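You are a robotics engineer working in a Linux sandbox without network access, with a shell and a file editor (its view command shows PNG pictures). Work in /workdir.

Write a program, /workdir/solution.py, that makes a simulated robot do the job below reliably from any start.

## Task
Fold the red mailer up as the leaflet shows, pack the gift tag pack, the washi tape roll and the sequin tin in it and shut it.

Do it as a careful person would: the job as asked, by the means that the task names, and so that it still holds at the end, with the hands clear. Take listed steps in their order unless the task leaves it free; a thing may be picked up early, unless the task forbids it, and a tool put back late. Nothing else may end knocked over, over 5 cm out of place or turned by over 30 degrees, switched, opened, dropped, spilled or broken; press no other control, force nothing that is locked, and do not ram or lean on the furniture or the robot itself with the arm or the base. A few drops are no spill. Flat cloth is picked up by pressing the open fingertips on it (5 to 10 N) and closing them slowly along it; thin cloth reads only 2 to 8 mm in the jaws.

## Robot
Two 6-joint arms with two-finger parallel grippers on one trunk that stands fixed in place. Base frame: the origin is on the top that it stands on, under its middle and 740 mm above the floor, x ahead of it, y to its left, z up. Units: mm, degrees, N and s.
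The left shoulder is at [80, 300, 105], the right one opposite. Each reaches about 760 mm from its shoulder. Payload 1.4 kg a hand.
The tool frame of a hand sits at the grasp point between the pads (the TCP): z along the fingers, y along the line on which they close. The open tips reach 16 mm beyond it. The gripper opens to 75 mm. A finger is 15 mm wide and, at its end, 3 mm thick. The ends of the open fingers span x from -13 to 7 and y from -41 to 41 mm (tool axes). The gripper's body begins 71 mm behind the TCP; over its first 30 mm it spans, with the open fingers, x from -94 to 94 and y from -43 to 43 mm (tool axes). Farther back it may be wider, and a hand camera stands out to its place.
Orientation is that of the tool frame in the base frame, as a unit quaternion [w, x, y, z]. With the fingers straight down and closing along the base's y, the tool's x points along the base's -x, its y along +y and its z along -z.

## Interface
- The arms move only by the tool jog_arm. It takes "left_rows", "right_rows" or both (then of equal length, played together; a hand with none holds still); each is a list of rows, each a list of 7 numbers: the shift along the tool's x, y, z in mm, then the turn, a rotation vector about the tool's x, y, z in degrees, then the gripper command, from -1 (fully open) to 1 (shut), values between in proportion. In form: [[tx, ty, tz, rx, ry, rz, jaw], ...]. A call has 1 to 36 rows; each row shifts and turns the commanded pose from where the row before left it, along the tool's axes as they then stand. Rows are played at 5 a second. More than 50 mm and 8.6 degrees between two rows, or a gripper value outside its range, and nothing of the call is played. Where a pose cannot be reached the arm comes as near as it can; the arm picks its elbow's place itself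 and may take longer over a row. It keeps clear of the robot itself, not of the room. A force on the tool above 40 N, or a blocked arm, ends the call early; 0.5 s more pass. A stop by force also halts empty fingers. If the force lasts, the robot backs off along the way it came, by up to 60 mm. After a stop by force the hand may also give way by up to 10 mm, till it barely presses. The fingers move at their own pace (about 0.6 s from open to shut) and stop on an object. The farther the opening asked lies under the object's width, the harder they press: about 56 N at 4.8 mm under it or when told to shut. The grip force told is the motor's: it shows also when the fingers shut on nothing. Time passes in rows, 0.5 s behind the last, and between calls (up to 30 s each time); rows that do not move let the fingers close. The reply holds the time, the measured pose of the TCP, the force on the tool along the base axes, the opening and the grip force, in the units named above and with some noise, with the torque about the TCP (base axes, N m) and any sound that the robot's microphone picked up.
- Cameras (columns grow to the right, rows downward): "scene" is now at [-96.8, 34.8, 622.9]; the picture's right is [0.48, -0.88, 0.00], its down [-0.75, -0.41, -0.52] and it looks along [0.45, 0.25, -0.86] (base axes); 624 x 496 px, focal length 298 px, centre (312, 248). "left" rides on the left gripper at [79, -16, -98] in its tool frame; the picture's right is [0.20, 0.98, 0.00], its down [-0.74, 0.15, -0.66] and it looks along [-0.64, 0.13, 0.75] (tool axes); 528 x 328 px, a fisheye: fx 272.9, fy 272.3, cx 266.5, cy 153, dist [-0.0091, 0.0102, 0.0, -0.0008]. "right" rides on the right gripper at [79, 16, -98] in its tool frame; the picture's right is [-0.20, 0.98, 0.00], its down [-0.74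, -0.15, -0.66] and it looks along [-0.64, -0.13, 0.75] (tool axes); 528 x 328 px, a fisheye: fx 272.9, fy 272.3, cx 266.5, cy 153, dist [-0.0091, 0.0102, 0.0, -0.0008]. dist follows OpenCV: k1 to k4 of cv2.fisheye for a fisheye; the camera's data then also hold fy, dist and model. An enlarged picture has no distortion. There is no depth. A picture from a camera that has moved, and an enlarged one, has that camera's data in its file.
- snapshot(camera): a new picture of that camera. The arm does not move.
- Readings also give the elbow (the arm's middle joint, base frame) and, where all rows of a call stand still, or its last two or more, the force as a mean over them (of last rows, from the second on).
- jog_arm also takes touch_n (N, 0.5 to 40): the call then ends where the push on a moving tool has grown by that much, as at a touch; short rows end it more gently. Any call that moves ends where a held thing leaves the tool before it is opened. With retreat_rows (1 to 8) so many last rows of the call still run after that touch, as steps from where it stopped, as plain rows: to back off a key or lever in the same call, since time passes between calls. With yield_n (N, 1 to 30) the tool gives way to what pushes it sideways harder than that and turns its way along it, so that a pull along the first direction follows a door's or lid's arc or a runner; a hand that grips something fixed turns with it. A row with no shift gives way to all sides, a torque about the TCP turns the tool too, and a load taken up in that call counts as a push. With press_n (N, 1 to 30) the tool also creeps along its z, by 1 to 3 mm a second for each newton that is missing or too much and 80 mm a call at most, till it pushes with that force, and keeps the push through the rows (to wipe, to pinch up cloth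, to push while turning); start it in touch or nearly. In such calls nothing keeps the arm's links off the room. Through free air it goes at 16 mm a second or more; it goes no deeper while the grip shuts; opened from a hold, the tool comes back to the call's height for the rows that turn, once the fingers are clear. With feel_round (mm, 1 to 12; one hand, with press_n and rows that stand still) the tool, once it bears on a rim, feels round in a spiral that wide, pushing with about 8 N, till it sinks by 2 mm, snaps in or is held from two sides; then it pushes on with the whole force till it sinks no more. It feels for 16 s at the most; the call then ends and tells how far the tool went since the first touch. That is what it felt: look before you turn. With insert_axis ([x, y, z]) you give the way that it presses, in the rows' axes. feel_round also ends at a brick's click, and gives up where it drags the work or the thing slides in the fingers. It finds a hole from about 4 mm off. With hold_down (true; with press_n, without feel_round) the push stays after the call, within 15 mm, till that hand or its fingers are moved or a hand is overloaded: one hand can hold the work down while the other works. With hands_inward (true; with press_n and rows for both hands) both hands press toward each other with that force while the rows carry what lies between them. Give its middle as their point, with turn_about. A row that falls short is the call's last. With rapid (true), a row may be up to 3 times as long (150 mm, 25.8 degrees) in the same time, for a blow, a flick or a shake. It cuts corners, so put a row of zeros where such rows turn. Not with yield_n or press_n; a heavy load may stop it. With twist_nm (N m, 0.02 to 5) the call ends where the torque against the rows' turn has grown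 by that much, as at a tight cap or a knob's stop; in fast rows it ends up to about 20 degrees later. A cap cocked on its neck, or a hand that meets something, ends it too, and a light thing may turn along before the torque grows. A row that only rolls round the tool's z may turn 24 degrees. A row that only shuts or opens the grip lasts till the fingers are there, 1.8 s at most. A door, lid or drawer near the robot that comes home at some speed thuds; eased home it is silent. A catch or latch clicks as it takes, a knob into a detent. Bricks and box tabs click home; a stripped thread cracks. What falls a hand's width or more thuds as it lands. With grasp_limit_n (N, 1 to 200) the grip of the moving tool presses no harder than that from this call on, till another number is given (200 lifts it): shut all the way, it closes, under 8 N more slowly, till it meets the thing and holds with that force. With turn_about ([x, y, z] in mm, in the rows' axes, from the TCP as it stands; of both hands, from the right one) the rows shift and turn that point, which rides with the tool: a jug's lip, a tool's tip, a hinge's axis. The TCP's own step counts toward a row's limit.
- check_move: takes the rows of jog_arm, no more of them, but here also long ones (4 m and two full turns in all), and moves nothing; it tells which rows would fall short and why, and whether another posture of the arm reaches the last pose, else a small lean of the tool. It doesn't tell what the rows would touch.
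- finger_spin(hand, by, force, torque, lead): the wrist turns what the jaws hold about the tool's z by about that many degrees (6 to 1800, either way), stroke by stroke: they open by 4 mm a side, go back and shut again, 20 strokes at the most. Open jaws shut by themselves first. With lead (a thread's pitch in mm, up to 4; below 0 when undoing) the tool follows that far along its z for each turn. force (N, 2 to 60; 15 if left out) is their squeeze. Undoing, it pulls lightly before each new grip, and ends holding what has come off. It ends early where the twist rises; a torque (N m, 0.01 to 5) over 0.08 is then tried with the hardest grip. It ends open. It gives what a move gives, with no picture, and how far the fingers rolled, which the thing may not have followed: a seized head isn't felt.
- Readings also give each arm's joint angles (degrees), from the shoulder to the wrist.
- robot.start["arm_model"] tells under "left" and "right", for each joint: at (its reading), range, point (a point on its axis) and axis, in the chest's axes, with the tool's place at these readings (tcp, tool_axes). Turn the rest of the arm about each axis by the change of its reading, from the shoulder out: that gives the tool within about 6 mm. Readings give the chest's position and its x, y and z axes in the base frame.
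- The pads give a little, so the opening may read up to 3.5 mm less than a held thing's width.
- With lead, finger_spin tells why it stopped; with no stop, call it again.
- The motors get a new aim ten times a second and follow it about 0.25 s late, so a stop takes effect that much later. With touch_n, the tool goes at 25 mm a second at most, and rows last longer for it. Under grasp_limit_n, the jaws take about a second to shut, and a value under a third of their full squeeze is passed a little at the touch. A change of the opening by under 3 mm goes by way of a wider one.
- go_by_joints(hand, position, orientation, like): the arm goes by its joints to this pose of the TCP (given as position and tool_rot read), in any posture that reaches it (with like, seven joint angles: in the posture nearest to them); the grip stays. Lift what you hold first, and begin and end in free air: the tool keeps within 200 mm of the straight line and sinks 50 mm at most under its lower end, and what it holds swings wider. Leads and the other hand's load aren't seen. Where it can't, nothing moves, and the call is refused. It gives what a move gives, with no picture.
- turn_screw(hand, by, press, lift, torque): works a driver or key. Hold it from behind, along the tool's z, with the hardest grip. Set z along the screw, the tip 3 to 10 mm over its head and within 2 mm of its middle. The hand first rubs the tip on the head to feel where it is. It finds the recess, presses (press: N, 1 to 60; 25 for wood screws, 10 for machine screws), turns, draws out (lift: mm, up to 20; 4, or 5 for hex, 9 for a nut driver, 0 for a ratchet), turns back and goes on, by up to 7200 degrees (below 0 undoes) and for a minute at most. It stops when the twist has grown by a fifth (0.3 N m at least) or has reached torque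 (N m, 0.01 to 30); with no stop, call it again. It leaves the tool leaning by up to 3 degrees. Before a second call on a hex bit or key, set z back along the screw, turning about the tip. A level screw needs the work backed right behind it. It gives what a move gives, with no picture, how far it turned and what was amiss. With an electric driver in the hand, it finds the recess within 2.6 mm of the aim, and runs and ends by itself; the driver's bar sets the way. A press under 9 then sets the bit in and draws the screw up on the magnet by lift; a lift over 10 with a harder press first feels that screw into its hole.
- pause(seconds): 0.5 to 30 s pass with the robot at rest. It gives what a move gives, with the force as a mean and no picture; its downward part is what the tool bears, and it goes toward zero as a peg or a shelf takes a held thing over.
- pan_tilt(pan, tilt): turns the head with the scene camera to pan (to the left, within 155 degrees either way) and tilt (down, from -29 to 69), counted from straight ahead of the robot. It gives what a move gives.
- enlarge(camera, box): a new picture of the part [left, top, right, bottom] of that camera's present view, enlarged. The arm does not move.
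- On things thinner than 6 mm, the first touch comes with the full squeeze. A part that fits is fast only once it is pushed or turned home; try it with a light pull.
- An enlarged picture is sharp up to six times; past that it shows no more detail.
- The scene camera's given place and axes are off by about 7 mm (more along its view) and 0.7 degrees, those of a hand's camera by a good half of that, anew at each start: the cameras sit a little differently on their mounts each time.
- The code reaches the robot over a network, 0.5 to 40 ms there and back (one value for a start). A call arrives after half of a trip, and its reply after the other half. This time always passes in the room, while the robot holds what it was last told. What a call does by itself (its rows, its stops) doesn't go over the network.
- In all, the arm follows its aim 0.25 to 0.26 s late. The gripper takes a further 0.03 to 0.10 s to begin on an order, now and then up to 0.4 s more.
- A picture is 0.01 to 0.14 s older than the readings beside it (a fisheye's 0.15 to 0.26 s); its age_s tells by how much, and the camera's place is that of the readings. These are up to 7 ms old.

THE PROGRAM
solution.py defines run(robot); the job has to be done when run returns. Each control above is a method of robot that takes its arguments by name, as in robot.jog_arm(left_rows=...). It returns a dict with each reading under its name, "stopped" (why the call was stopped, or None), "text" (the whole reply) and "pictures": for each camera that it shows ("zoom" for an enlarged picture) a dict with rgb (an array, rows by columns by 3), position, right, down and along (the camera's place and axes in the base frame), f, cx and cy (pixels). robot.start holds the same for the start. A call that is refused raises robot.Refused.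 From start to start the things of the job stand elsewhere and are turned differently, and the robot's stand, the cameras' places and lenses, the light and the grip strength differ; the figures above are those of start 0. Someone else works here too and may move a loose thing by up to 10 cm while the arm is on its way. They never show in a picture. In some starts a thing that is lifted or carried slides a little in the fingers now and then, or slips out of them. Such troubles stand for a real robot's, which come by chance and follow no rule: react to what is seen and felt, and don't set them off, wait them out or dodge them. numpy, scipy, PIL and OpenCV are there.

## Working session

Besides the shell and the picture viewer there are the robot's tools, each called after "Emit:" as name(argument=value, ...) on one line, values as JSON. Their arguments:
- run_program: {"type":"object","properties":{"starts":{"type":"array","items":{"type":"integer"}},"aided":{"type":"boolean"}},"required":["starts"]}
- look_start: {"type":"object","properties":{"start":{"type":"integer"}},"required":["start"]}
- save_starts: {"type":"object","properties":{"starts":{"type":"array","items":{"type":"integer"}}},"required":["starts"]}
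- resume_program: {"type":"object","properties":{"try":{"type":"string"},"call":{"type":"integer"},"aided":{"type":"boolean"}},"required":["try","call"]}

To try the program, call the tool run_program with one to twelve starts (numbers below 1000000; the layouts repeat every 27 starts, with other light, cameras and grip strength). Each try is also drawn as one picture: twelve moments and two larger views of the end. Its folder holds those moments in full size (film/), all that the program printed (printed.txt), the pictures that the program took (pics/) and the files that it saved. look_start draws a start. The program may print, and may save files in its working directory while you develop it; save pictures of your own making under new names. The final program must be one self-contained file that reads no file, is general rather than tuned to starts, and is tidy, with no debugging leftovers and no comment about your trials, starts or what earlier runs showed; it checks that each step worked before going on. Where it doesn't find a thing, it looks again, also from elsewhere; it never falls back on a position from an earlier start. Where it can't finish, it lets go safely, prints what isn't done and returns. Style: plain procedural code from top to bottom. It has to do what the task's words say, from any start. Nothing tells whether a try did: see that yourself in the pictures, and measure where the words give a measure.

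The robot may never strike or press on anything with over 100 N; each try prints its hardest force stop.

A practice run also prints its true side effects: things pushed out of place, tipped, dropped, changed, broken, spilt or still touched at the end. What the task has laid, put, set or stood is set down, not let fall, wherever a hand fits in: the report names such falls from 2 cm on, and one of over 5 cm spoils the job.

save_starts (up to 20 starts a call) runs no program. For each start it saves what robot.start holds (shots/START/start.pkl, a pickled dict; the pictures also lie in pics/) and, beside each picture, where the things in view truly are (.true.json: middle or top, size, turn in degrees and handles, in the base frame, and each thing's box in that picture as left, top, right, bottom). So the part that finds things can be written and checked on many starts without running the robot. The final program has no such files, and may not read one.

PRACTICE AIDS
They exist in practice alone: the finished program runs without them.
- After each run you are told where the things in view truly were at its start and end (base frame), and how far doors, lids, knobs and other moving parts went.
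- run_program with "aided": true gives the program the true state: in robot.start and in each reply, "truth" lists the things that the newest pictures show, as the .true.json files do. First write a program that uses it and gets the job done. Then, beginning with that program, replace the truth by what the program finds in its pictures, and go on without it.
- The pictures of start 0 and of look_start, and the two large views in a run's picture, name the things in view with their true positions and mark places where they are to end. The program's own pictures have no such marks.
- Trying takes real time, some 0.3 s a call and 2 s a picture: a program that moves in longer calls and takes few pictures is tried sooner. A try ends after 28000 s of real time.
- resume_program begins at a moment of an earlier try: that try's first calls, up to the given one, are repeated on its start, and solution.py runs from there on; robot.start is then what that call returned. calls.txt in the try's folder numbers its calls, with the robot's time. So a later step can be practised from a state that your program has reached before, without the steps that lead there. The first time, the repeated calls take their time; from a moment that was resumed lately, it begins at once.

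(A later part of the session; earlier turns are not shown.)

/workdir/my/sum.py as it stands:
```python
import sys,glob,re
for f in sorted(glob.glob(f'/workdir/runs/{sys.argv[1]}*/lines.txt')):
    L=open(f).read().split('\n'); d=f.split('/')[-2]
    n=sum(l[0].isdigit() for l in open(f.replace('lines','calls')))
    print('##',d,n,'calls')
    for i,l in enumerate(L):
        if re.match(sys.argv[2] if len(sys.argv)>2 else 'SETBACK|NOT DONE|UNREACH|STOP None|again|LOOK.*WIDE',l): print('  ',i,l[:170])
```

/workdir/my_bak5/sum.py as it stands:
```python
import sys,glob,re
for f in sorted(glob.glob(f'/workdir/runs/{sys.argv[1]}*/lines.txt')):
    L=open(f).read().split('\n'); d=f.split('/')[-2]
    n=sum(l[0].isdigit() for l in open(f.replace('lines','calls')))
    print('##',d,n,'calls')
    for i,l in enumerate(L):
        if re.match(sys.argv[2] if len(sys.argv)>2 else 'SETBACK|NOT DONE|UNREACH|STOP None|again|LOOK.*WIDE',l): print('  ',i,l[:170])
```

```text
truly, at the end (base frame, mm): red mailer middle [258.0, -11.0, 2.0], turned -114.0 degrees; red mailer inside top [262.0, -13.0, 3.0], turned -114.0 degrees; red mailer right wall top middle [220.0, -98.0, 67.0], turned to 82.1 degrees (shut 90.0, open 0.0); red mailer left front ear middle [262.0, 91.0, 36.0], turned to 89.8 degrees (shut 90.0, open 0.0); red mailer right outer wall middle [219.0, -101.0, 34.0], turned to 89.6 degrees (shut 90.0, open 0.0); red mailer left wall top middle [296.0, 76.0, 67.0], turned to 82.3 degrees (shut 90.0, open 0.0); red mailer right inner wall middle [221.0, -95.0, 35.0], turned to 97.2 degrees (shut 90.0, open 0.0); red mailer right lid wing middle [224.0, -90.0, 40.0], turned to 92.7 degrees (shut 90.0, open 0.0); red mailer left outer wall middle [297.0, 79.0, 34.0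], turned to 89.6 degrees (shut 90.0, open 0.0); red mailer left inner wall middle [295.0, 73.0, 35.0], turned to 97.0 degrees (shut 90.0, open 0.0); red mailer left lid wing middle [293.0, 68.0, 40.0], turned to 91.1 degrees (shut 90.0, open 0.0); red mailer right front ear middle [186.0, -83.0, 36.0], turned to 89.8 degrees (shut 90.0, open 0.0); red mailer back wall middle [314.0, -35.0, 34.0], turned to 91.2 degrees (shut 90.0, open 0.0); small kit board middle [149.0, 523.0, 3.0], turned -79.0 degrees; red mailer lid middle [258.0, -11.0, 64.0], turned to 91.0 degrees (shut 90.0, open 0.0); red mailer front wall middle [198.0, 15.0, 34.0], turned to 83.8 degrees (shut 90.0, open 0.0)
truly, parts that move: red mailer right front ear turns from 90 (shut) to 0 (open) degrees: -0 at the start, -0 to 166.2 on the way, 89.8 at the end; red mailer front wall turns from 90 (shut) to 0 (open) degrees: 0 at the start, 0 to 91.2 on the way, 83.8 at the end; red mailer right outer wall turns from 90 (shut) to 0 (open) degrees: 0 at the start, 0 to 90.4 on the way, 89.6 at the end; red mailer right wall top turns from 90 (shut) to 0 (open) degrees: 0 at the start, 0 to 98.9 on the way, 82.1 at the end; red mailer right inner wall turns from 90 (shut) to 0 (open) degrees: 0 at the start, 0 to 111.2 on the way, 97.2 at the end; red mailer right back ear turns from 90 (shut) to 0 (open) degrees: 0 at the start, -50.2 to 145.6 on the way, 89.6 at the end; red mailer left inner wall turns from 90 (shut) to 0 (open) degrees: 0 at the start, 0 to 109.1 on the way, 97 at the end; red mailer left front ear turns from 90 (shut) to 0 (open) degrees: -0 at the start, -0 to 164.7 on the way, 89.8 at the end
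done

start 56: the program ran to its end; ended at 910 s after 504 calls; force stops 0; side effects: none; picture: runs/083_start56/film.png
truly, at the start (base frame, mm): red mailer middle [231.0, 154.0, 2.0], turned 89.0 degrees; gift tag pack middle [265.0, 661.0, 14.0], turned -44.0 degrees; red mailer inside top [227.0, 154.0, 3.0], turned 89.0 degrees; washi tape roll middle [199.0, 600.0, 14.0], turned -47.0 degrees; sequin tin middle [133.0, 538.0, 14.0], turned -47.0 degrees; red mailer right front ear middle [325.0, 275.0, 2.0], turned to -0.0 degrees (shut 90.0, open 0.0); red mailer front wall middle [325.0, 153.0, 2.0], turned to 0.0 degrees (shut 90.0, open 0.0); red mailer right outer wall middle [233.0, 285.0, 2.0], turned to 0.0 degrees (shut 90.0, open 0.0); red mailer right wall top middle [233.0, 320.0, 2.0], turned to 0.0 degrees (shut 90.0, open 0.0); red mailer right inner wall middle [234.0, 356.0, 2.0], turned to 0.0 degrees (shut 90.0, open 0.0); red mailer right back ear middle [140.0, 277.0, 2.0], turned to 0.0 degrees (shut 90.0, open 0.0); red mailer left front ear middle [323.0, 30.0, 2.0], turned to -0.0 degrees (shut 90.0, open 0.0); red mailer back wall middle [137.0, 155.0, 2.0], turned to -0.0 degrees (shut 90.0, open 0.0); red mailer left inner wall middle [229.0, -49.0, 2.0], turned to 0.0 degrees (shut 90.0, open 0.0); red mailer left outer wall middle [230.0, 23.0, 2.0], turned to 0.0 degrees (shut 90.0, open 0.0); red mailer left wall top middle [230.0, -13.0, 2.0], turned to 0.0 degrees (shut 90.0, open 0.0)
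truly, at the end (base frame, mm): red mailer middle [265.0, -10.0, 2.0], turned -113.0 degrees; red mailer inside top [268.0, -11.0, 3.0], turned -113.0 degrees; red mailer right wall top middle [228.0, -98.0, 67.0], turned to 82.3 degrees (shut 90.0, open 0.0); red mailer right outer wall middle [227.0, -101.0, 34.0], turned to 89.6 degrees (shut 90.0, open 0.0); red mailer left front ear middle [266.0, 92.0, 36.0], turned to 89.8 degrees (shut 90.0, open 0.0); red mailer right inner wall middle [230.0, -94.0, 35.0], turned to 97.0 degrees (shut 90.0, open 0.0); red mailer left wall top middle [301.0, 78.0, 67.0], turned to 83.4 degrees (shut 90.0, open 0.0); red mailer right lid wing middle [232.0, -89.0, 40.0], turned to 92.8 degrees (shut 90.0, open 0.0); red mailer left outer wall middle [302.0, 81.0, 34.0], turned to 89.6 degrees (shut 90.0, open 0.0); red mailer left inner wall middle [300.0, 75.0, 35.0], turned to 96.0 degrees (shut 90.0, open 0.0); red mailer left lid wing middle [298.0, 69.0, 40.0], turned to 93.7 degrees (shut 90.0, open 0.0); red mailer right front ear middle [194.0, -83.0, 36.0], turned to 89.7 degrees (shut 90.0, open 0.0); red mailer back wall middle [321.0, -33.0, 34.0], turned to 91.2 degrees (shut 90.0, open 0.0); red mailer lid middle [265.0, -10.0, 64.0], turned to 91.0 degrees (shut 90.0, open 0.0); red mailer front wall middle [205.0, 15.0, 34.0], turned to 83.9 degrees (shut 90.0, open 0.0); red mailer tuck flap middle [210.0, 13.0, 33.0], turned to 88.4 degrees (shut 90.0, open 0.0)
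truly, parts that move: red mailer right front ear turns from 90 (shut) to 0 (open) degrees: -0 at the start, -0 to 165.6 on the way, 89.7 at the end; red mailer front wall turns from 90 (shut) to 0 (open) degrees: 0 at the start, 0 to 91.2 on the way, 83.9 at the end; red mailer right outer wall turns from 90 (shut) to 0 (open) degrees: 0 at the start, -0.1 to 91 on the way, 89.6 at the end; red mailer right wall top turns from 90 (shut) to 0 (open) degrees: 0 at the start, -0.1 to 97.5 on the way, 82.3 at the end; red mailer right inner wall turns from 90 (shut) to 0 (open) degrees: 0 at the start, 0 to 112 on the way, 97 at the end; red mailer right back ear turns from 90 (shut) to 0 (open) degrees: 0 at the start, -28.4 to 152.6 on the way, 89.6 at the end; red mailer left front ear turns from 90 (shut) to 0 (open) degrees: -0 at the start, -0 to 164.6 on the way, 89.8 at the end; red mailer back wall turns from 90 (shut) to 0 (open) degrees: -0 at the start, -0.1 to 147.2 on the way, 91.2 at the end
done

start 57: the program ran to its end; ended at 920 s after 506 calls; force stops 0; side effects: none; picture: runs/083_start57/film.png
truly, at the start (base frame, mm): red mailer middle [182.0, 140.0, 2.0], turned 92.0 degrees; gift tag pack middle [15.0, 564.0, 14.0], turned 92.0 degrees; red mailer inside top [178.0, 140.0, 3.0], turned 92.0 degrees; washi tape roll middle [105.0, 562.0, 14.0], turned 89.0 degrees; sequin tin middle [195.0, 560.0, 14.0], turned 89.0 degrees; red mailer right front ear middle [270.0, 266.0, 2.0], turned to -0.0 degrees (shut 90.0, open 0.0); red mailer front wall middle [275.0, 144.0, 2.0], turned to 0.0 degrees (shut 90.0, open 0.0); red mailer right outer wall middle [177.0, 271.0, 2.0], turned to 0.0 degrees (shut 90.0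, open 0.0); red mailer right wall top middle [176.0, 307.0, 2.0], turned to 0.0 degrees (shut 90.0, open 0.0); red mailer right inner wall middle [175.0, 342.0, 2.0], turned to 0.0 degrees (shut 90.0, open 0.0); red mailer left front ear middle [279.0, 21.0, 2.0], turned to -0.0 degrees (shut 90.0, open 0.0); red mailer right back ear middle [85.0, 260.0, 2.0], turned to 0.0 degrees (shut 90.0, open 0.0); red mailer left inner wall middle [189.0, -62.0, 2.0], turned to 0.0 degrees (shut 90.0, open 0.0); red mailer left wall top middle [187.0, -26.0, 2.0], turned to 0.0 degrees (shut 90.0, open 0.0); red mailer back wall middle [88.0, 137.0, 2.0], turned to -0.0 degrees (shut 90.0, open 0.0); red mailer left outer wall middle [186.0, 9.0, 2.0], turned to 0.0 degrees (shut 90.0, open 0.0)
truly, at the end (base frame, mm): red mailer middle [277.0, -8.0, 2.0], turned -111.0 degrees; red mailer inside top [280.0, -9.0, 3.0], turned -111.0 degrees; red mailer right wall top middle [243.0, -97.0, 67.0], turned to 82.9 degrees (shut 90.0, open 0.0); red mailer right outer wall middle [242.0, -100.0, 34.0], turned to 89.6 degrees (shut 90.0, open 0.0); red mailer left wall top middle [310.0, 81.0, 67.0], turned to 83.3 degrees (shut 90.0, open 0.0); red mailer right inner wall middle [244.0, -93.0, 35.0], turned to 96.5 degrees (shut 90.0, open 0.0); red mailer right lid wing middle [246.0, -88.0, 40.0], turned to 92.7 degrees (shut 90.0, open 0.0); red mailer left outer wall middle [312.0, 84.0, 34.0], turned to 89.6 degrees (shut 90.0, open 0.0); red mailer left inner wall middle [309.0, 78.0, 35.0], turned to 96.0 degrees (shut 90.0, open 0.0); red mailer left lid wing middle [307.0, 72.0, 40.0], turned to 93.5 degrees (shut 90.0, open 0.0); red mailer right front ear middle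 [210.0, -84.0, 33.0], turned to 89.6 degrees (shut 90.0, open 0.0); red mailer back wall middle [333.0, -29.0, 34.0], turned to 91.2 degrees (shut 90.0, open 0.0); red mailer lid middle [277.0, -8.0, 64.0], turned to 90.9 degrees (shut 90.0, open 0.0); red mailer front wall middle [218.0, 14.0, 34.0], turned to 88.4 degrees (shut 90.0, open 0.0); red mailer tuck flap middle [221.0, 13.0, 33.0], turned to 88.7 degrees (shut 90.0, open 0.0); small kit board middle [106.0, 567.0, 3.0], turned 88.0 degrees
truly, parts that move: red mailer right front ear turns from 90 (shut) to 0 (open) degrees: -0 at the start, -0 to 167.4 on the way, 89.6 at the end; red mailer front wall turns from 90 (shut) to 0 (open) degrees: 0 at the start, 0 to 90.4 on the way, 88.4 at the end; red mailer right outer wall turns from 90 (shut) to 0 (open) degrees: 0 at the start, -0.5 to 90.6 on the way, 89.6 at the end; red mailer right wall top turns from 90 (shut) to 0 (open) degrees: 0 at the start, -0.1 to 98.6 on the way, 82.9 at the end; red mailer right inner wall turns from 90 (shut) to 0 (open) degrees: 0 at the start, -0.1 to 111.9 on the way, 96.5 at the end; red mailer left front ear turns from 90 (shut) to 0 (open) degrees: -0 at the start, -0 to 167.7 on the way, 89.6 at the end; red mailer right back ear turns from 90 (shut) to 0 (open) degrees: 0 at the start, -25.8 to 149.8 on the way, 89.6 at the end; red mailer left inner wall turns from 90 (shut) to 0 (open) degrees: 0 at the start, 0 to 106.3 on the way, 96 at the end
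done
```

```bash
cd /workdir; ls my; wc -l my/*.py solution.py; python3 my/sum.py 083 | head -100
```

```text
an.py
blank.png
c1.py
cal.py
cal2.py
cal3.py
cal4.py
cal5.py
cm.py
dbg.py
dry.py
e10.py
e11.py
e12.py
e13.py
e14.py
e15.py
e16.py
e17.py
e18.py
e19.py
e20.py
e21.py
e22.py
e23.py
e24.py
e25.py
e26.py
e27.py
e7.py
e8.py
e9.py
fe.py
fl.py
g.png
geo.py
it1.py
it2.py
it3.py
kin.py
leaf.png
lg.py
lib.py
lk.py
m0.png
m1.png
m2.png
main1.py
main2.py
mo.py
mont.py
o.png
ob.py
old
ops.py
packsearch.py
pr1.py
pr2.py
pr3.py
probe.py
rec.py
rect.py
state.py
stiff.py
sub.py
sum.py
t.py
tk.py
tk1.py
top.py
tv.py
undef.py
v1
v1.py
views.py
vis.py
     9 my/an.py
    26 my/c1.py
    69 my/cal.py
    48 my/cal2.py
     9 my/cal3.py
    53 my/cal4.py
    35 my/cal5.py
    34 my/cm.py
    73 my/dbg.py
    89 my/dry.py
    12 my/e10.py
     8 my/e11.py
    15 my/e12.py
    10 my/e13.py
     5 my/e14.py
     6 my/e15.py
     6 my/e16.py
     4 my/e17.py
     4 my/e18.py
    15 my/e19.py
    28 my/e20.py
    26 my/e21.py
    13 my/e22.py
     8 my/e23.py
    16 my/e24.py
    10 my/e25.py
    12 my/e26.py
    22 my/e27.py
    16 my/e7.py
    21 my/e8.py
    15 my/e9.py
    71 my/fe.py
    15 my/fl.py
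    95 my/geo.py
    14 my/it1.py
    22 my/it2.py
    12 my/it3.py
    24 my/kin.py
     8 my/lg.py
   397 my/lib.py
    13 my/lk.py
   133 my/main1.py
   478 my/main2.py
    16 my/mo.py
    20 my/mont.py
     9 my/ob.py
   725 my/ops.py
    22 my/packsearch.py
    29 my/pr1.py
    27 my/pr2.py
    19 my/pr3.py
    26 my/probe.py
    66 my/rec.py
    23 my/rect.py
    12 my/state.py
    13 my/stiff.py
     9 my/sub.py
     7 my/sum.py
    41 my/t.py
     9 my/tk.py
    38 my/tk1.py
    15 my/top.py
    14 my/tv.py
     7 my/undef.py
    20 my/v1.py
    51 my/views.py
   389 my/vis.py
  2064 solution.py
  5670 total
## 083_start31 506 calls
## 083_start32 505 calls
   146 SETBACK build_side stopped in row 1 (left hand): the force on the tool passed its limit at 40 N (the readings are from after the stop); the commanded pose is now the meas
   175 LOOK erect_side (292,6,269) F54 B81 be-90 fe-90 mis978 WIDE | err w+-44
   178 LOOK steady_front (272,2,271) F83 B79 be-90 fe-90 mis975 WIDE | err w+-44
   211 LOOK erect_side (287,-9,266) F54 B80 be+90 be-90 fe-90 fe+90 o+52 t+31 i+64 mis1008 WIDE | err w+-44
   214 LOOK steady_front (273,1,271) F83 B79 be+90 be-90 fe-90 fe+90 o+52 t+31 i+64 mis909 WIDE | err w+-44
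   218 LOOK erect_side (270,0,270) F83 B86 be+90 be-90 fe-90 fe+90 o+52 t+31 i+64 mis972 WIDE | err w+-20
   246 LOOK erect_side (284,-4,268) F76 B80 be-90 fe-90 mis1516 WIDE | err F+20 w+-44
   247 NOT DONE lock a side wall
## 083_start34 1720 calls
   17 STOP None ["row 4 (row 4: the arm would meet the robot's body; short by 6.0 mm and 1.0 degrees)"]
   18 STOP None ["row 1 (row 1: the arm would meet the robot's body; short by 30.0 mm and 5.0 degrees)"]
   19 STOP None ["row 1 (row 1: the arm would meet the robot's body; short by 35.0 mm and 6.0 degrees)"]
   20 SETBACK flip out of reach
   23 STOP None ["row 1 (row 1: the arm would meet the robot's body; short by 11.0 mm and 0.0 degrees)"]
   25 STOP None ["row 3 (row 3: the arm would meet the robot's body; short by 6.0 mm and 1.0 degrees)"]
   26 STOP None ["row 1 (row 1: the arm would meet the robot's body; short by 25.0 mm and 2.0 degrees)"]
   27 STOP None ["row 1 (row 1: the arm would meet the robot's body; short by 28.0 mm and 3.0 degrees)"]
   28 STOP None ["row 1 (row 1: the arm would meet the robot's body; short by 34.0 mm and 4.0 degrees)"]
   29 SETBACK flip out of reach
   30 STOP None ["row 5 (row 5: the arm would meet the robot's body; short by 6.0 mm and 0.0 degrees)"]
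   31 STOP None ["row 1 (row 1: the arm would meet the robot's body; short by 28.0 mm and 3.0 degrees)"]
   32 STOP None ["row 1 (row 1: the arm would meet the robot's body; short by 24.0 mm and 2.0 degrees)"]
   33 STOP None ["row 1 (row 1: the arm would meet the robot's body; short by 25.0 mm and 2.0 degrees)"]
   34 STOP None ["row 1 (row 1: the arm would meet the robot's body; short by 24.0 mm and 2.0 degrees)"]
   35 STOP None ["row 1 (row 1: the arm would meet the robot's body; short by 26.0 mm and 2.0 degrees)"]
   36 STOP None ["row 1 (row 1: the arm would meet the robot's body; short by 25.0 mm and 2.0 degrees)"]
   37 STOP None ["row 1 (row 1: the arm would meet the robot's body; short by 26.0 mm and 2.0 degrees)"]
   38 STOP None ["row 1 (row 1: the arm would meet the robot's body; short by 25.0 mm and 2.0 degrees)"]
   39 STOP None ["row 1 (row 1: the arm would meet the robot's body; short by 25.0 mm and 2.0 degrees)"]
   40 STOP None ["row 1 (row 1: the arm would meet the robot's body; short by 26.0 mm and 2.0 degrees)"]
   41 STOP None ["row 1 (row 1: the arm would meet the robot's body; short by 25.0 mm and 2.0 degrees)"]
   42 STOP None ["row 1 (row 1: the arm would meet the robot's body; short by 25.0 mm and 2.0 degrees)"]
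   43 STOP None ["row 1 (row 1: the arm would meet the robot's body; short by 25.0 mm and 2.0 degrees)"]
   44 STOP None ["row 1 (row 1: the arm would meet the robot's body; short by 24.0 mm and 2.0 degrees)"]
   45 STOP None ["row 1 (row 1: the arm would meet the robot's body; short by 24.0 mm and 2.0 degrees)"]
   46 STOP None ["row 1 (row 1: the arm would meet the robot's body; short by 25.0 mm and 2.0 degrees)"]
   47 STOP None ["row 1 (row 1: the arm would meet the robot's body; short by 26.0 mm and 2.0 degrees)"]
   48 STOP None ["row 1 (row 1: the arm would meet the robot's body; short by 25.0 mm and 2.0 degrees)"]
   49 STOP None ["row 1 (row 1: the arm would meet the robot's body; short by 25.0 mm and 2.0 degrees)"]
   50 STOP None ["row 1 (row 1: the arm would meet the robot's body; short by 25.0 mm and 2.0 degrees)"]
   51 STOP None ["row 1 (row 1: the arm would meet the robot's body; short by 24.0 mm and 2.0 degrees)"]
   52 STOP None ["row 1 (row 1: the arm would meet the robot's body; short by 25.0 mm and 2.0 degrees)"]
   53 STOP None ["row 1 (row 1: the arm would meet the robot's body; short by 26.0 mm and 2.0 degrees)"]
   54 STOP None ["row 1 (row 1: the arm would meet the robot's body; short by 26.0 mm and 2.0 degrees)"]
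   55 STOP None ["row 1 (row 1: the arm would meet the robot's body; short by 24.0 mm and 2.0 degrees)"]
   56 STOP None ["row 1 (row 1: the arm would meet the robot's body; short by 25.0 mm and 2.0 degrees)"]
   57 STOP None ["row 1 (row 1: the arm would meet the robot's body; short by 24.0 mm and 2.0 degrees)"]
   58 STOP None ["row 1 (row 1: the arm would meet the robot's body; short by 26.0 mm and 2.0 degrees)"]
   59 STOP None ["row 1 (row 1: the arm would meet the robot's body; short by 25.0 mm and 2.0 degrees)"]
   60 STOP None ["row 1 (row 1: the arm would meet the robot's body; short by 25.0 mm and 2.0 degrees)"]
   61 STOP None ["row 1 (row 1: the arm would meet the robot's body; short by 25.0 mm and 2.0 degrees)"]
   62 STOP None ["row 1 (row 1: the arm would meet the robot's body; short by 25.0 mm and 2.0 degrees)"]
   63 STOP None ["row 1 (row 1: the arm would meet the robot's body; short by 25.0 mm and 2.0 degrees)"]
   64 STOP None ["row 1 (row 1: the arm would meet the robot's body; short by 24.0 mm and 2.0 degrees)"]
   65 STOP None ["row 1 (row 1: the arm would meet the robot's body; short by 25.0 mm and 2.0 degrees)"]
   66 STOP None ["row 1 (row 1: the arm would meet the robot's body; short by 26.0 mm and 2.0 degrees)"]
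   67 STOP None ["row 1 (row 1: the arm would meet the robot's body; short by 25.0 mm and 2.0 degrees)"]
   68 STOP None ["row 1 (row 1: the arm would meet the robot's body; short by 25.0 mm and 2.0 degrees)"]
   69 STOP None ["row 1 (row 1: the arm would meet the robot's body; short by 25.0 mm and 2.0 degrees)"]
   70 STOP None ["row 1 (row 1: the arm would meet the robot's body; short by 24.0 mm and 2.0 degrees)"]
   71 STOP None ["row 1 (row 1: the arm would meet the robot's body; short by 25.0 mm and 2.0 degrees)"]
   72 STOP None ["row 1 (row 1: the arm would meet the robot's body; short by 25.0 mm and 2.0 degrees)"]
   73 STOP None ["row 1 (row 1: the arm would meet the robot's body; short by 24.0 mm and 2.0 degrees)"]
   74 STOP None ["row 1 (row 1: the arm would meet the robot's body; short by 26.0 mm and 2.0 degrees)"]
   75 STOP None ["row 1 (row 1: the arm would meet the robot's body; short by 24.0 mm and 2.0 degrees)"]
   76 STOP None ["row 1 (row 1: the arm would meet the robot's body; short by 25.0 mm and 2.0 degrees)"]
   77 STOP None ["row 1 (row 1: the arm would meet the robot's body; short by 25.0 mm and 2.0 degrees)"]
   78 STOP None ["row 1 (row 1: the arm would meet the robot's body; short by 25.0 mm and 2.0 degrees)"]
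   79 STOP None ["row 1 (row 1: the arm would meet the robot's body; short by 26.0 mm and 2.0 degrees)"]
   80 STOP None ["row 1 (row 1: the arm would meet the robot's body; short by 25.0 mm and 2.0 degrees)"]
   81 STOP None ["row 1 (row 1: the arm would meet the robot's body; short by 25.0 mm and 2.0 degrees)"]
   82 STOP None ["row 1 (row 1: the arm would meet the robot's body; short by 24.0 mm and 2.0 degrees)"]
   83 STOP None ["row 1 (row 1: the arm would meet the robot's body; short by 24.0 mm and 2.0 degrees)"]
   84 STOP None ["row 1 (row 1: the arm would meet the robot's body; short by 24.0 mm and 2.0 degrees)"]
   85 STOP None ["row 1 (row 1: the arm would meet the robot's body; short by 25.0 mm and 2.0 degrees)"]
   86 STOP None ["row 1 (row 1: the arm would meet the robot's body; short by 24.0 mm and 2.0 degrees)"]
   87 STOP None ["row 1 (row 1: the arm would meet the robot's body; short by 25.0 mm and 2.0 degrees)"]
   88 STOP None ["row 1 (row 1: the arm would meet the robot's body; short by 24.0 mm and 2.0 degrees)"]
   89 STOP None ["row 1 (row 1: the arm would meet the robot's body; short by 26.0 mm and 2.0 degrees)"]
   90 STOP None ["row 1 (row 1: the arm would meet the robot's body; short by 25.0 mm and 2.0 degrees)"]
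   91 STOP None ["row 1 (row 1: the arm would meet the robot's body; short by 25.0 mm and 2.0 degrees)"]
   92 STOP None ["row 1 (row 1: the arm would meet the robot's body; short by 25.0 mm and 2.0 degrees)"]
   93 STOP None ["row 1 (row 1: the arm would meet the robot's body; short by 25.0 mm and 2.0 degrees)"]
   94 STOP None ["row 1 (row 1: the arm would meet the robot's body; short by 25.0 mm and 2.0 degrees)"]
   95 STOP None ["row 1 (row 1: the arm would meet the robot's body; short by 26.0 mm and 2.0 degrees)"]
   96 STOP None ["row 1 (row 1: the arm would meet the robot's body; short by 25.0 mm and 2.0 degrees)"]
   97 STOP None ["row 1 (row 1: the arm would meet the robot's body; short by 24.0 mm and 2.0 degrees)"]
   98 STOP None ["row 1 (row 1: the arm would meet the robot's body; short by 24.0 mm and 2.0 degrees)"]
   99 STOP None ["row 1 (row 1: the arm would meet the robot's body; short by 24.0 mm and 2.0 degrees)"]
   100 STOP None ["row 1 (row 1: the arm would meet the robot's body; short by 26.0 mm and 2.0 degrees)"]
   101 STOP None ["row 1 (row 1: the arm would meet the robot's body; short by 25.0 mm and 2.0 degrees)"]
   102 STOP None ["row 1 (row 1: the arm would meet the robot's body; short by 24.0 mm and 2.0 degrees)"]
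   103 STOP None ["row 1 (row 1: the arm would meet the robot's body; short by 25.0 mm and 2.0 degrees)"]
   104 STOP None ["row 1 (row 1: the arm would meet the robot's body; short by 25.0 mm and 2.0 degrees)"]
   105 STOP None ["row 1 (row 1: the arm would meet the robot's body; short by 25.0 mm and 2.0 degrees)"]
   106 STOP None ["row 1 (row 1: the arm would meet the robot's body; short by 24.0 mm and 2.0 degrees)"]
   107 STOP None ["row 1 (row 1: the arm would meet the robot's body; short by 25.0 mm and 2.0 degrees)"]
   108 STOP None ["row 1 (row 1: the arm would meet the robot's body; short by 25.0 mm and 2.0 degrees)"]Traceback (most recent call last):
  File "/workdir/my/sum.py", line 7, in <module>
    if re.match(sys.argv[2] if len(sys.argv)>2 else 'SETBACK|NOT DONE|UNREACH|STOP None|again|LOOK.*WIDE',l): print('  ',i,l[:170])
                                                                                                              ~~~~~^^^^^^^^^^^^^^^^
BrokenPipeError: [Errno 32] Broken pipe
```

```bash
cd /workdir; cat my/lib.py
```

```text
import re
from contextlib import suppress
from itertools import product, takewhile

import cv2
import numpy as np
from scipy.ndimage import map_coordinates
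from scipy.optimize import least_squares
from scipy.spatial.distance import cdist
from scipy.spatial.transform import Rotation as Rot
UP = np.array([0., 0., 1.])
BASE = {'left': np.array([60., 300., 0.]), 'right': np.array([60., -300., 0.])}
SIDE = {'left': 1, 'right': -1}
OTHER = {'left': 'right', 'right': 'left'}
LIMITS = np.array([[-148, 148], [-88, 118], [2, 175], [-88, 88], [-88, 88], [-118, 118]], float)
STIFF = np.array([80., 80, 60, 10, 12, 10]) * 1000
SAG = np.array([0, 0.45 / 400, 0.4 / 400, 0.35 / 100, 0.8 / 100, 0])
USUAL_ERROR = np.array([0, 0, 0, 0, 0, 0, 0, 0, 0, 0, -0.7, -0.6, 0, 0, 0, 0, 0, 0])
ERROR_SPREAD = np.array([1, 1, 1, 2, 2, 2.5, 4, 4, 2, 0.3, 0.3, 0.4, 4, 4, 4, 0.4, 0.4, 0.4])
TIP = np.array([-1., 0, 15.])
GRIPPER = [(x, k * y, z) for k in (-1, 0, 1) for x, y, z in [(0, 6, 14), (-37, 10, -15), (-95, 25, -57), (-95, 45, -72), (-95, 45, -100),
                                                            (-45, 48, -75), (5, 48, -75), (-66, 22, -195), (-22, 22, -195)]]
HULL = {hand: np.array(GRIPPER + [(x, -m * y, -98) for x in (62, 96) for y in (0, 32)]) for hand, m in SIDE.items()}
S = {}


class Setback(Exception):
    pass


class Unfinished(Exception):
    pass


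def unit(v):
    v = np.asarray(v, float)
    return v / np.sqrt(v @ v)


def rotation(degrees):
    return cv2.Rodrigues(np.radians(np.asarray(degrees, float)))[0]


def turn(axis, deg):
    return rotation(unit(axis) * deg)


def cross(a, b):
    return np.array([a[1] * b[2] - a[2] * b[1], a[2] * b[0] - a[0] * b[2], a[0] * b[1] - a[1] * b[0]])


def frame(z, x):
    z = unit(z)
    x = unit(np.asarray(x, float) - z * np.dot(x, z))
    return np.column_stack([x, cross(z, x), z])


def ik(hand, P, R):
    W = P - 166.3 * R[:, 2] - 44 * R[:, 0] - BASE[hand]
    az = np.arctan2(W[1], W[0])
    r = np.array([np.cos(az), np.sin(az), 0])
    n = cross(UP, r)
    side = np.arcsin(np.clip(R[:, 2] @ n, -1, 1))
    pitch = np.arctan2(R[:, 2] @ r, R[2, 2]) % (2 * np.pi)
    u, v = W @ r - 20 - 74 * np.sin(pitch), W[2] - 105 - 74 * np.cos(pitch)
    c = (u * u + v * v - 264 ** 2 - 252.2 ** 2) / (2 * 264 * 252.2)
    e = np.arccos(np.clip(c, -1, 1))
    sh = np.arctan2(u, v) - np.arctan2(252.2 * np.sin(e), 264 + 252.2 * np.cos(e))
    el = e + np.radians(13.76)
    x0 = r * np.cos(pitch) - UP * np.sin(pitch)
    roll = np.arctan2(cross(x0, R[:, 0]) @ R[:, 2], x0 @ R[:, 0])
    q = np.degrees([az, sh, el, pitch - sh - el, side, roll])
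    slack = min((q - LIMITS[:, 0]).min(), (LIMITS[:, 1] - q).min(), np.degrees(e) - 12 if c < 1 else -12 - 100 * (c - 1))
    return q, slack


def chain(hand, q):
    az, sh, el, wr, side, roll = np.radians(q)
    r = np.array([np.cos(az), np.sin(az), 0])
    n = cross(UP, r)
    along = lambda a: r * np.sin(a) + UP * np.cos(a)
    pitch = sh + el + wr
    shoulder = BASE[hand] + 20 * r + 105 * UP
    elbow = shoulder + 264 * along(sh)
    wrist = elbow + 252.2 * along(sh + el - np.radians(13.76))
    W = wrist + 74 * along(pitch)
    z = along(pitch) * np.cos(side) + n * np.sin(side)
    R = frame(z, turn(z, np.degrees(roll)) @ along(pitch + np.pi / 2))
    return W + 166.3 * z + 44 * R[:, 0], R, [BASE[hand], shoulder, elbow, wrist, W, W], [UP, n, n, n, -along(pitch + np.pi / 2), z]


def fk(hand, q):
    return chain(hand, q)[:2]


def clearance(hand, P, R):
    base, shoulder, elbow = chain(hand, ik(hand, P, R)[0])[2][:3]
    gaps = []
    for part, radius in [((83, -20 * SIDE[hand], -114), 11), ((-37, 0, -77), 68), ((-10, 0, -10), 40)]:
        for a, b, thickness in [(shoulder, elbow, 50), (base, base + 95 * UP, 66)]:
            p, d = P + R @ part - a, b - a
            gaps.append(np.linalg.norm(p - np.clip(p @ d / (d @ d), 0, 1) * d) - radius - thickness)
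    return min(gaps)


def room(hand, P, R):
    return min(ik(hand, P, R)[1], (clearance(hand, P, R) - 15) / 3)


def obstacle_gap(points):
    gaps = [100]
    if S.get('leaflet'):
        u, v, z = ((points - S['leaflet'][0]) @ S['leaflet'][1]).T
        gaps.append(np.max([abs(u) - 210, 0.47 * z - 0.88 * v, z - 265], 0).min())
    if S.get('board'):
        centre, B, half = S['board']
        u, v, z = abs((points - centre) @ B).T
        inner = np.maximum(u - half[0], v - half[1])
        gaps.append(np.minimum(np.maximum(inner, 10 * (z - 5)) + 10, np.maximum(inner + 22, 3 * (z - 15))).min())
    return min(gaps)


def leeway(hand, P, R):
    points = P + HULL[hand] @ R.T
    x, y, z = points.T
    pole, other_arm = np.hypot(x + 0.3 * z, y).min() - 38, np.hypot(x - 60, y + 300 * SIDE[hand]).min() - 62
    return min(room(hand, P, R), (min(obstacle_gap(points), pole, other_arm) - 12) / 3)


def spaced(hand, P, R):
    out = unit((P - BASE[hand]) * [1, 1, 0])
    for _ in range(12):
        if clearance(hand, P, R) < 30:
            P = P + 8 * out
    return P, R


def torques(hand, q, point, F):
    P, R, joints, axes = chain(hand, q)
    return np.array([axis @ cross(P + R @ point - joint, F) for joint, axis in zip(joints, axes)])


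def sagged(hand, q):
    return q + SAG * torques(hand, q, np.array([-35, 0, -110]), -UP)


def corrected(hand, q, error):
    P, R = fk(hand, q + error[:6])
    Q = rotation([error[9], error[10], 0])
    return BASE[hand] + error[6:9] + (1 + error[11] / 100) * Q @ (P - BASE[hand]), Q @ R


def true_pose(hand, P, R):
    return corrected(hand, sagged(hand, ik(hand, P, R)[0]), S['error'][hand])


def motor_pose(hand, P, R):
    p, Q = P, R
    for _ in range(3):
        got, turned = true_pose(hand, p, Q) if ik(hand, p, Q)[1] > -12 else (P, R)
        p, Q = p + P - got, R @ turned.T @ Q
    q, slack = ik(hand, p, Q)
    return (p, Q) if slack > 0 else fk(hand, np.clip(q, *LIMITS.T))


def note(r):
    S['last'] = r
    S['clicks'] = S.get('clicks', 0) + str(r.get('heard')).count('click')
    return r


def wait(seconds):
    note(S['robot'].pause(seconds=seconds))


def reading(hand):
    r = S['last']
    w, x, y, z = r[hand + '_tool_rot']
    return np.array(r[hand + '_position'], float), Rot.from_quat([x, y, z, w]).as_matrix()


def measured(hand):
    return true_pose(hand, *reading(hand))


def force(hand):
    return np.array(S['last'][hand + '_ft_force'])


def sync(hand):
    S['cmd'][hand] = measured(hand)


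def begin(robot):
    S.update(robot=robot, last=robot.start, cmd={}, jaw={}, error=dict(scene=np.zeros(6), left=USUAL_ERROR, right=USUAL_ERROR))
    for h in BASE:
        sync(h)
        S['jaw'][h] = 1 - 2 * min(robot.start[h + '_width'], 75) / 75
        if S['jaw'][h] > 0.9: S['jaw'][h] = 1
        if S['jaw'][h] < -0.97: S['jaw'][h] = -1


def blend(R0, R1, t):
    return R0 @ Rot.from_rotvec(t * Rot.from_matrix(R0.T @ R1).as_rotvec()).as_matrix()


def between(a, b, t):
    return a[0] + t * (b[0] - a[0]), blend(a[1], b[1], t)


def dense(start, poses, step, ang=7.0):
    out = []
    for a, b in zip([start, *poses], poses):
        turned = np.degrees(Rot.from_matrix(a[1].T @ b[1]).magnitude())
        n = int(max(1, np.ceil(max(np.linalg.norm(b[0] - a[0]) / step, turned / ang) - 1e-6)))
        out += [between(a, b, k / n) for k in range(1, n + 1)]
    return out


def play(paths, jaws=None, **opts):
    S['jaw'].update(jaws or {})
    for h, path in paths.items():
        sl = [ik(h, *p)[1] for p in path]
        if min(sl) < 0: say('UNREACH', h, int(np.argmin(sl)), len(sl), ik(h, *path[int(np.argmin(sl))]))
    count = min(36, max(map(len, paths.values())))
    rows, before = {h + '_rows': [] for h in paths}, dict(S['cmd'])
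    for h, path in paths.items():
        P0, R0 = motor_pose(h, *S['cmd'][h])
        for k in range(count):
            S['cmd'][h] = path[min(k, len(path) - 1)]
            P, R = motor_pose(h, *S['cmd'][h])
            rows[h + '_rows'].append([*map(float, R0.T @ (P - P0)), *map(float, Rot.from_matrix(R0.T @ R).as_rotvec(degrees=True)), float(S['jaw'][h])])
            P0, R0 = P, R
    try:
        r = note(S['robot'].jog_arm(**rows, **opts))
    except S['robot'].Refused as refusal:
        S['cmd'].update(before)
        raise Setback(refusal)
    short = {h: re.search(r'row (\d+).*short by ([\d.]+)', r[key]) for h in paths for key in r if key.startswith(h + ' hand out of reach')}
    if r['stopped']:
        paths = {h: paths.get(h, [S['cmd'][h]]) for h in BASE}
        for h in BASE:
            sync(h)
        row = re.search(r'row (\d+).*left the tool', r['stopped'])
        if not row:
            raise Setback(r['stopped'])
        return play({h: dense(S['cmd'][h], path[int(row[1]) - 1:] or path[-1:], 30) for h, path in paths.items()}, **opts)
    if short:
        count = min(int(row[1]) for row in short.values())
        S['cmd'].update({h: measured(h) if h in short else path[:count][-1] for h, path in paths.items()})
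        if max(float(row[2]) for row in short.values()) > 30:
            raise Setback('out of reach')
    rest = {h: dense(S['cmd'][h], path[count:], 46, 8.3) for h, path in paths.items() if path[count:]}
    return play(rest, **opts) if rest else r


def move(hand, poses, step=30, jaw=None, **opts):
    return play({hand: dense(S['cmd'][hand], poses, step)}, None if jaw is None else {hand: jaw}, **opts)


def shift(hand, d, step=30, **opts):
    P, R = S['cmd'][hand]
    return move(hand, [(P + np.asarray(d, float), R)], step, **opts)


def grip(hand, jaw, rows=3, **opts):
    return play({hand: [S['cmd'][hand]] * rows}, {hand: jaw}, **opts)


def joint_path(hand, P, R):
    q0, q1 = ik(hand, *S['cmd'][hand])[0], ik(hand, P, R)[0]
    n = int(max(2, np.abs(q1 - q0).max() / 5))
    lowest = min(P[2], S['cmd'][hand][0][2])
    stations = [fk(hand, q0 + (q1 - q0) * k / n) for k in range(1, n)]
    return dense(S['cmd'][hand], [spaced(hand, np.r_[p[:2], max(p[2], lowest)], Q) for p, Q in stations] + [(P, R)], 44, 8.0)


def swing(hand, P, R, jaw=None):
    return play({hand: joint_path(hand, np.asarray(P, float), R)}, None if jaw is None else {hand: jaw})


def settle(hand, tol=1.0, tries=3):
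    goal = S['cmd'][hand]
    for _ in range(tries):
        sync(hand)
        if np.linalg.norm(S['cmd'][hand][0] - goal[0]) < tol:
            break
        move(hand, [goal, goal])
    S['cmd'][hand] = goal


def settle_both():
    goal = dict(S['cmd'])
    for hand in BASE:
        sync(hand)
    both(goal.get, goal.get)


def pose_at(hand, p, R, F=None, tip=TIP):
    P = np.asarray(p, float) - R @ tip
    if F is None:
        return P, R
    q = ik(hand, P, R)[0]
    return fk(hand, q + np.degrees(torques(hand, q, tip, F) / STIFF))


def leaning(hand, p, tilt, roll=0):
    r = unit((np.asarray(p) - BASE[hand]) * [1, 1, 0])
    z = -UP * np.cos(np.radians(tilt)) + r * np.sin(np.radians(tilt))
    return frame(z, turn(z, roll) @ -r)


def both(*stations, step=30, jaw=None, **opts):
    paths, at = {h: [] for h in BASE}, dict(S['cmd'])
    for station in stations:
        goal = {h: station(h) for h in BASE}
        n = max(len(dense(at[h], [goal[h]], step)) for h in BASE)
        for h in BASE:
            paths[h] += [between(at[h], goal[h], k / n) for k in range(1, n + 1)]
        at = goal
    return play(paths, None if jaw is None else dict.fromkeys(BASE, jaw), **opts)


def panel_table():
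    span = lambda x, y0, y1: [(-x, y0), (x, y0), (x, y1), (-x, y1)]
    table = {'floor': (None, 0, (0, 0), span(98.3, -61.5, 61.5)),
             'front': ('floor', 61.5, (0, -1), span(95, -125.5, -61.5)),
             'back': ('floor', 61.5, (0, 1), span(95, 61.5, 126.5)),
             'lid': ('back', 126.5, (0, 1), span(87, 126.5, 245.7)),
             'tuck': ('lid', 245.7, (0, 1), [(-81, 245.7), (81, 245.7), (81, 286), (76, 298), (64, 304), (-64, 304), (-76, 298), (-81, 286)])}
    for s in (1, -1):
        side = lambda points, t=1: [(s * x, t * y) for x, y in points]
        ear = [(95, 64), (150.5, 64), (150.5, 108), (125, 122), (95, 124)]
        table.update({('front ear', s): ('front', 95, (s, 0), side(ear, -1)),
                      ('back ear', s): ('back', 95, (s, 0), side(ear)),
                      ('wing', s): ('lid', 87, (s, 0), side([(87, 127), (105, 133), (125, 152), (141, 177), (141, 219), (87, 239)])),
                      ('outer', s): ('floor', 98.3, (s, 0), side([(98.3, -61.5), (163.3, -61.5), (163.3, 61.5), (98.3, 61.5)])),
                      ('top', s): (('outer', s), 163.3, (s, 0), side([(163.3, -58), (170.1, -58), (170.1, 58), (163.3, 58)])),
                      ('inner', s): (('top', s), 170.1, (s, 0), side([(170.1, -58), (231, -55.5), (231, 55.5), (170.1, 58)]))})
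    return {k: (parent, at, np.array([*d, 0.]), np.array([(x, y, 1.5) for x, y in outline])) for k, (parent, at, d, outline) in table.items()}


PANELS = panel_table()


def twist(point, axis):
    K = np.zeros((4, 4))
    K[:3, :3] = np.cross(np.eye(3), axis)
    K[:3, 3] = cross(point, axis)
    return K


HINGES = {name: twist(d * at + 1.5 * UP, cross(d, UP) if parent else UP) for name, (parent, at, d, _) in PANELS.items()}


def fold(box):
    placed = {}
    for name, (parent, *_) in PANELS.items():
        K, angle = HINGES[name], np.radians(box.get(name, 0) if parent else box['yaw'])
        M = np.eye(4) + np.multiply.outer(np.sin(angle), K) + np.multiply.outer(1 - np.cos(angle), K @ K)
        if not parent:
            M[..., 0, 3], M[..., 1, 3] = box['x'], box['y']
        placed[name] = placed[parent] @ M if parent else M
    return {name: (M[..., :3, :3], M[..., :3, 3]) for name, M in placed.items()}


def on(box, name, x, y, z=1.5):
    R, t = fold(box)[name]
    return t + R @ np.array([x, y, z], float)


def tool(hand, p, z, y):
    z = unit(z)
    return max((frame(z, cross(s * np.asarray(y, float), z)) for s in (1, -1)), key=lambda R: ik(hand, *pose_at(hand, p, R))[1])


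def lean(d, deg):
    return -UP * np.cos(np.radians(deg)) + unit(d) * np.sin(np.radians(deg))


def tip_of(hand, tip=TIP):
    P, R = measured(hand)
    return P + R @ tip


def press(hand, p, R, newtons, aside=0):
    move(hand, [pose_at(hand, p + 12 * UP, R)], step=20)
    settle(hand, tries=1)
    move(hand, [pose_at(hand, p, R), pose_at(hand, p, R, -4 * UP)], step=8)
    p = tip_of(hand)
    move(hand, [pose_at(hand, p, R, -newtons * UP), pose_at(hand, p, R, aside - newtons * UP)], step=12)
    S['held', hand] = p, R


def unpress(hand, rise=40):
    p, R = tip_of(hand), S.pop(('held', hand))[1]
    move(hand, [pose_at(hand, p, R), pose_at(hand, p + rise * UP, R)], step=15)
```

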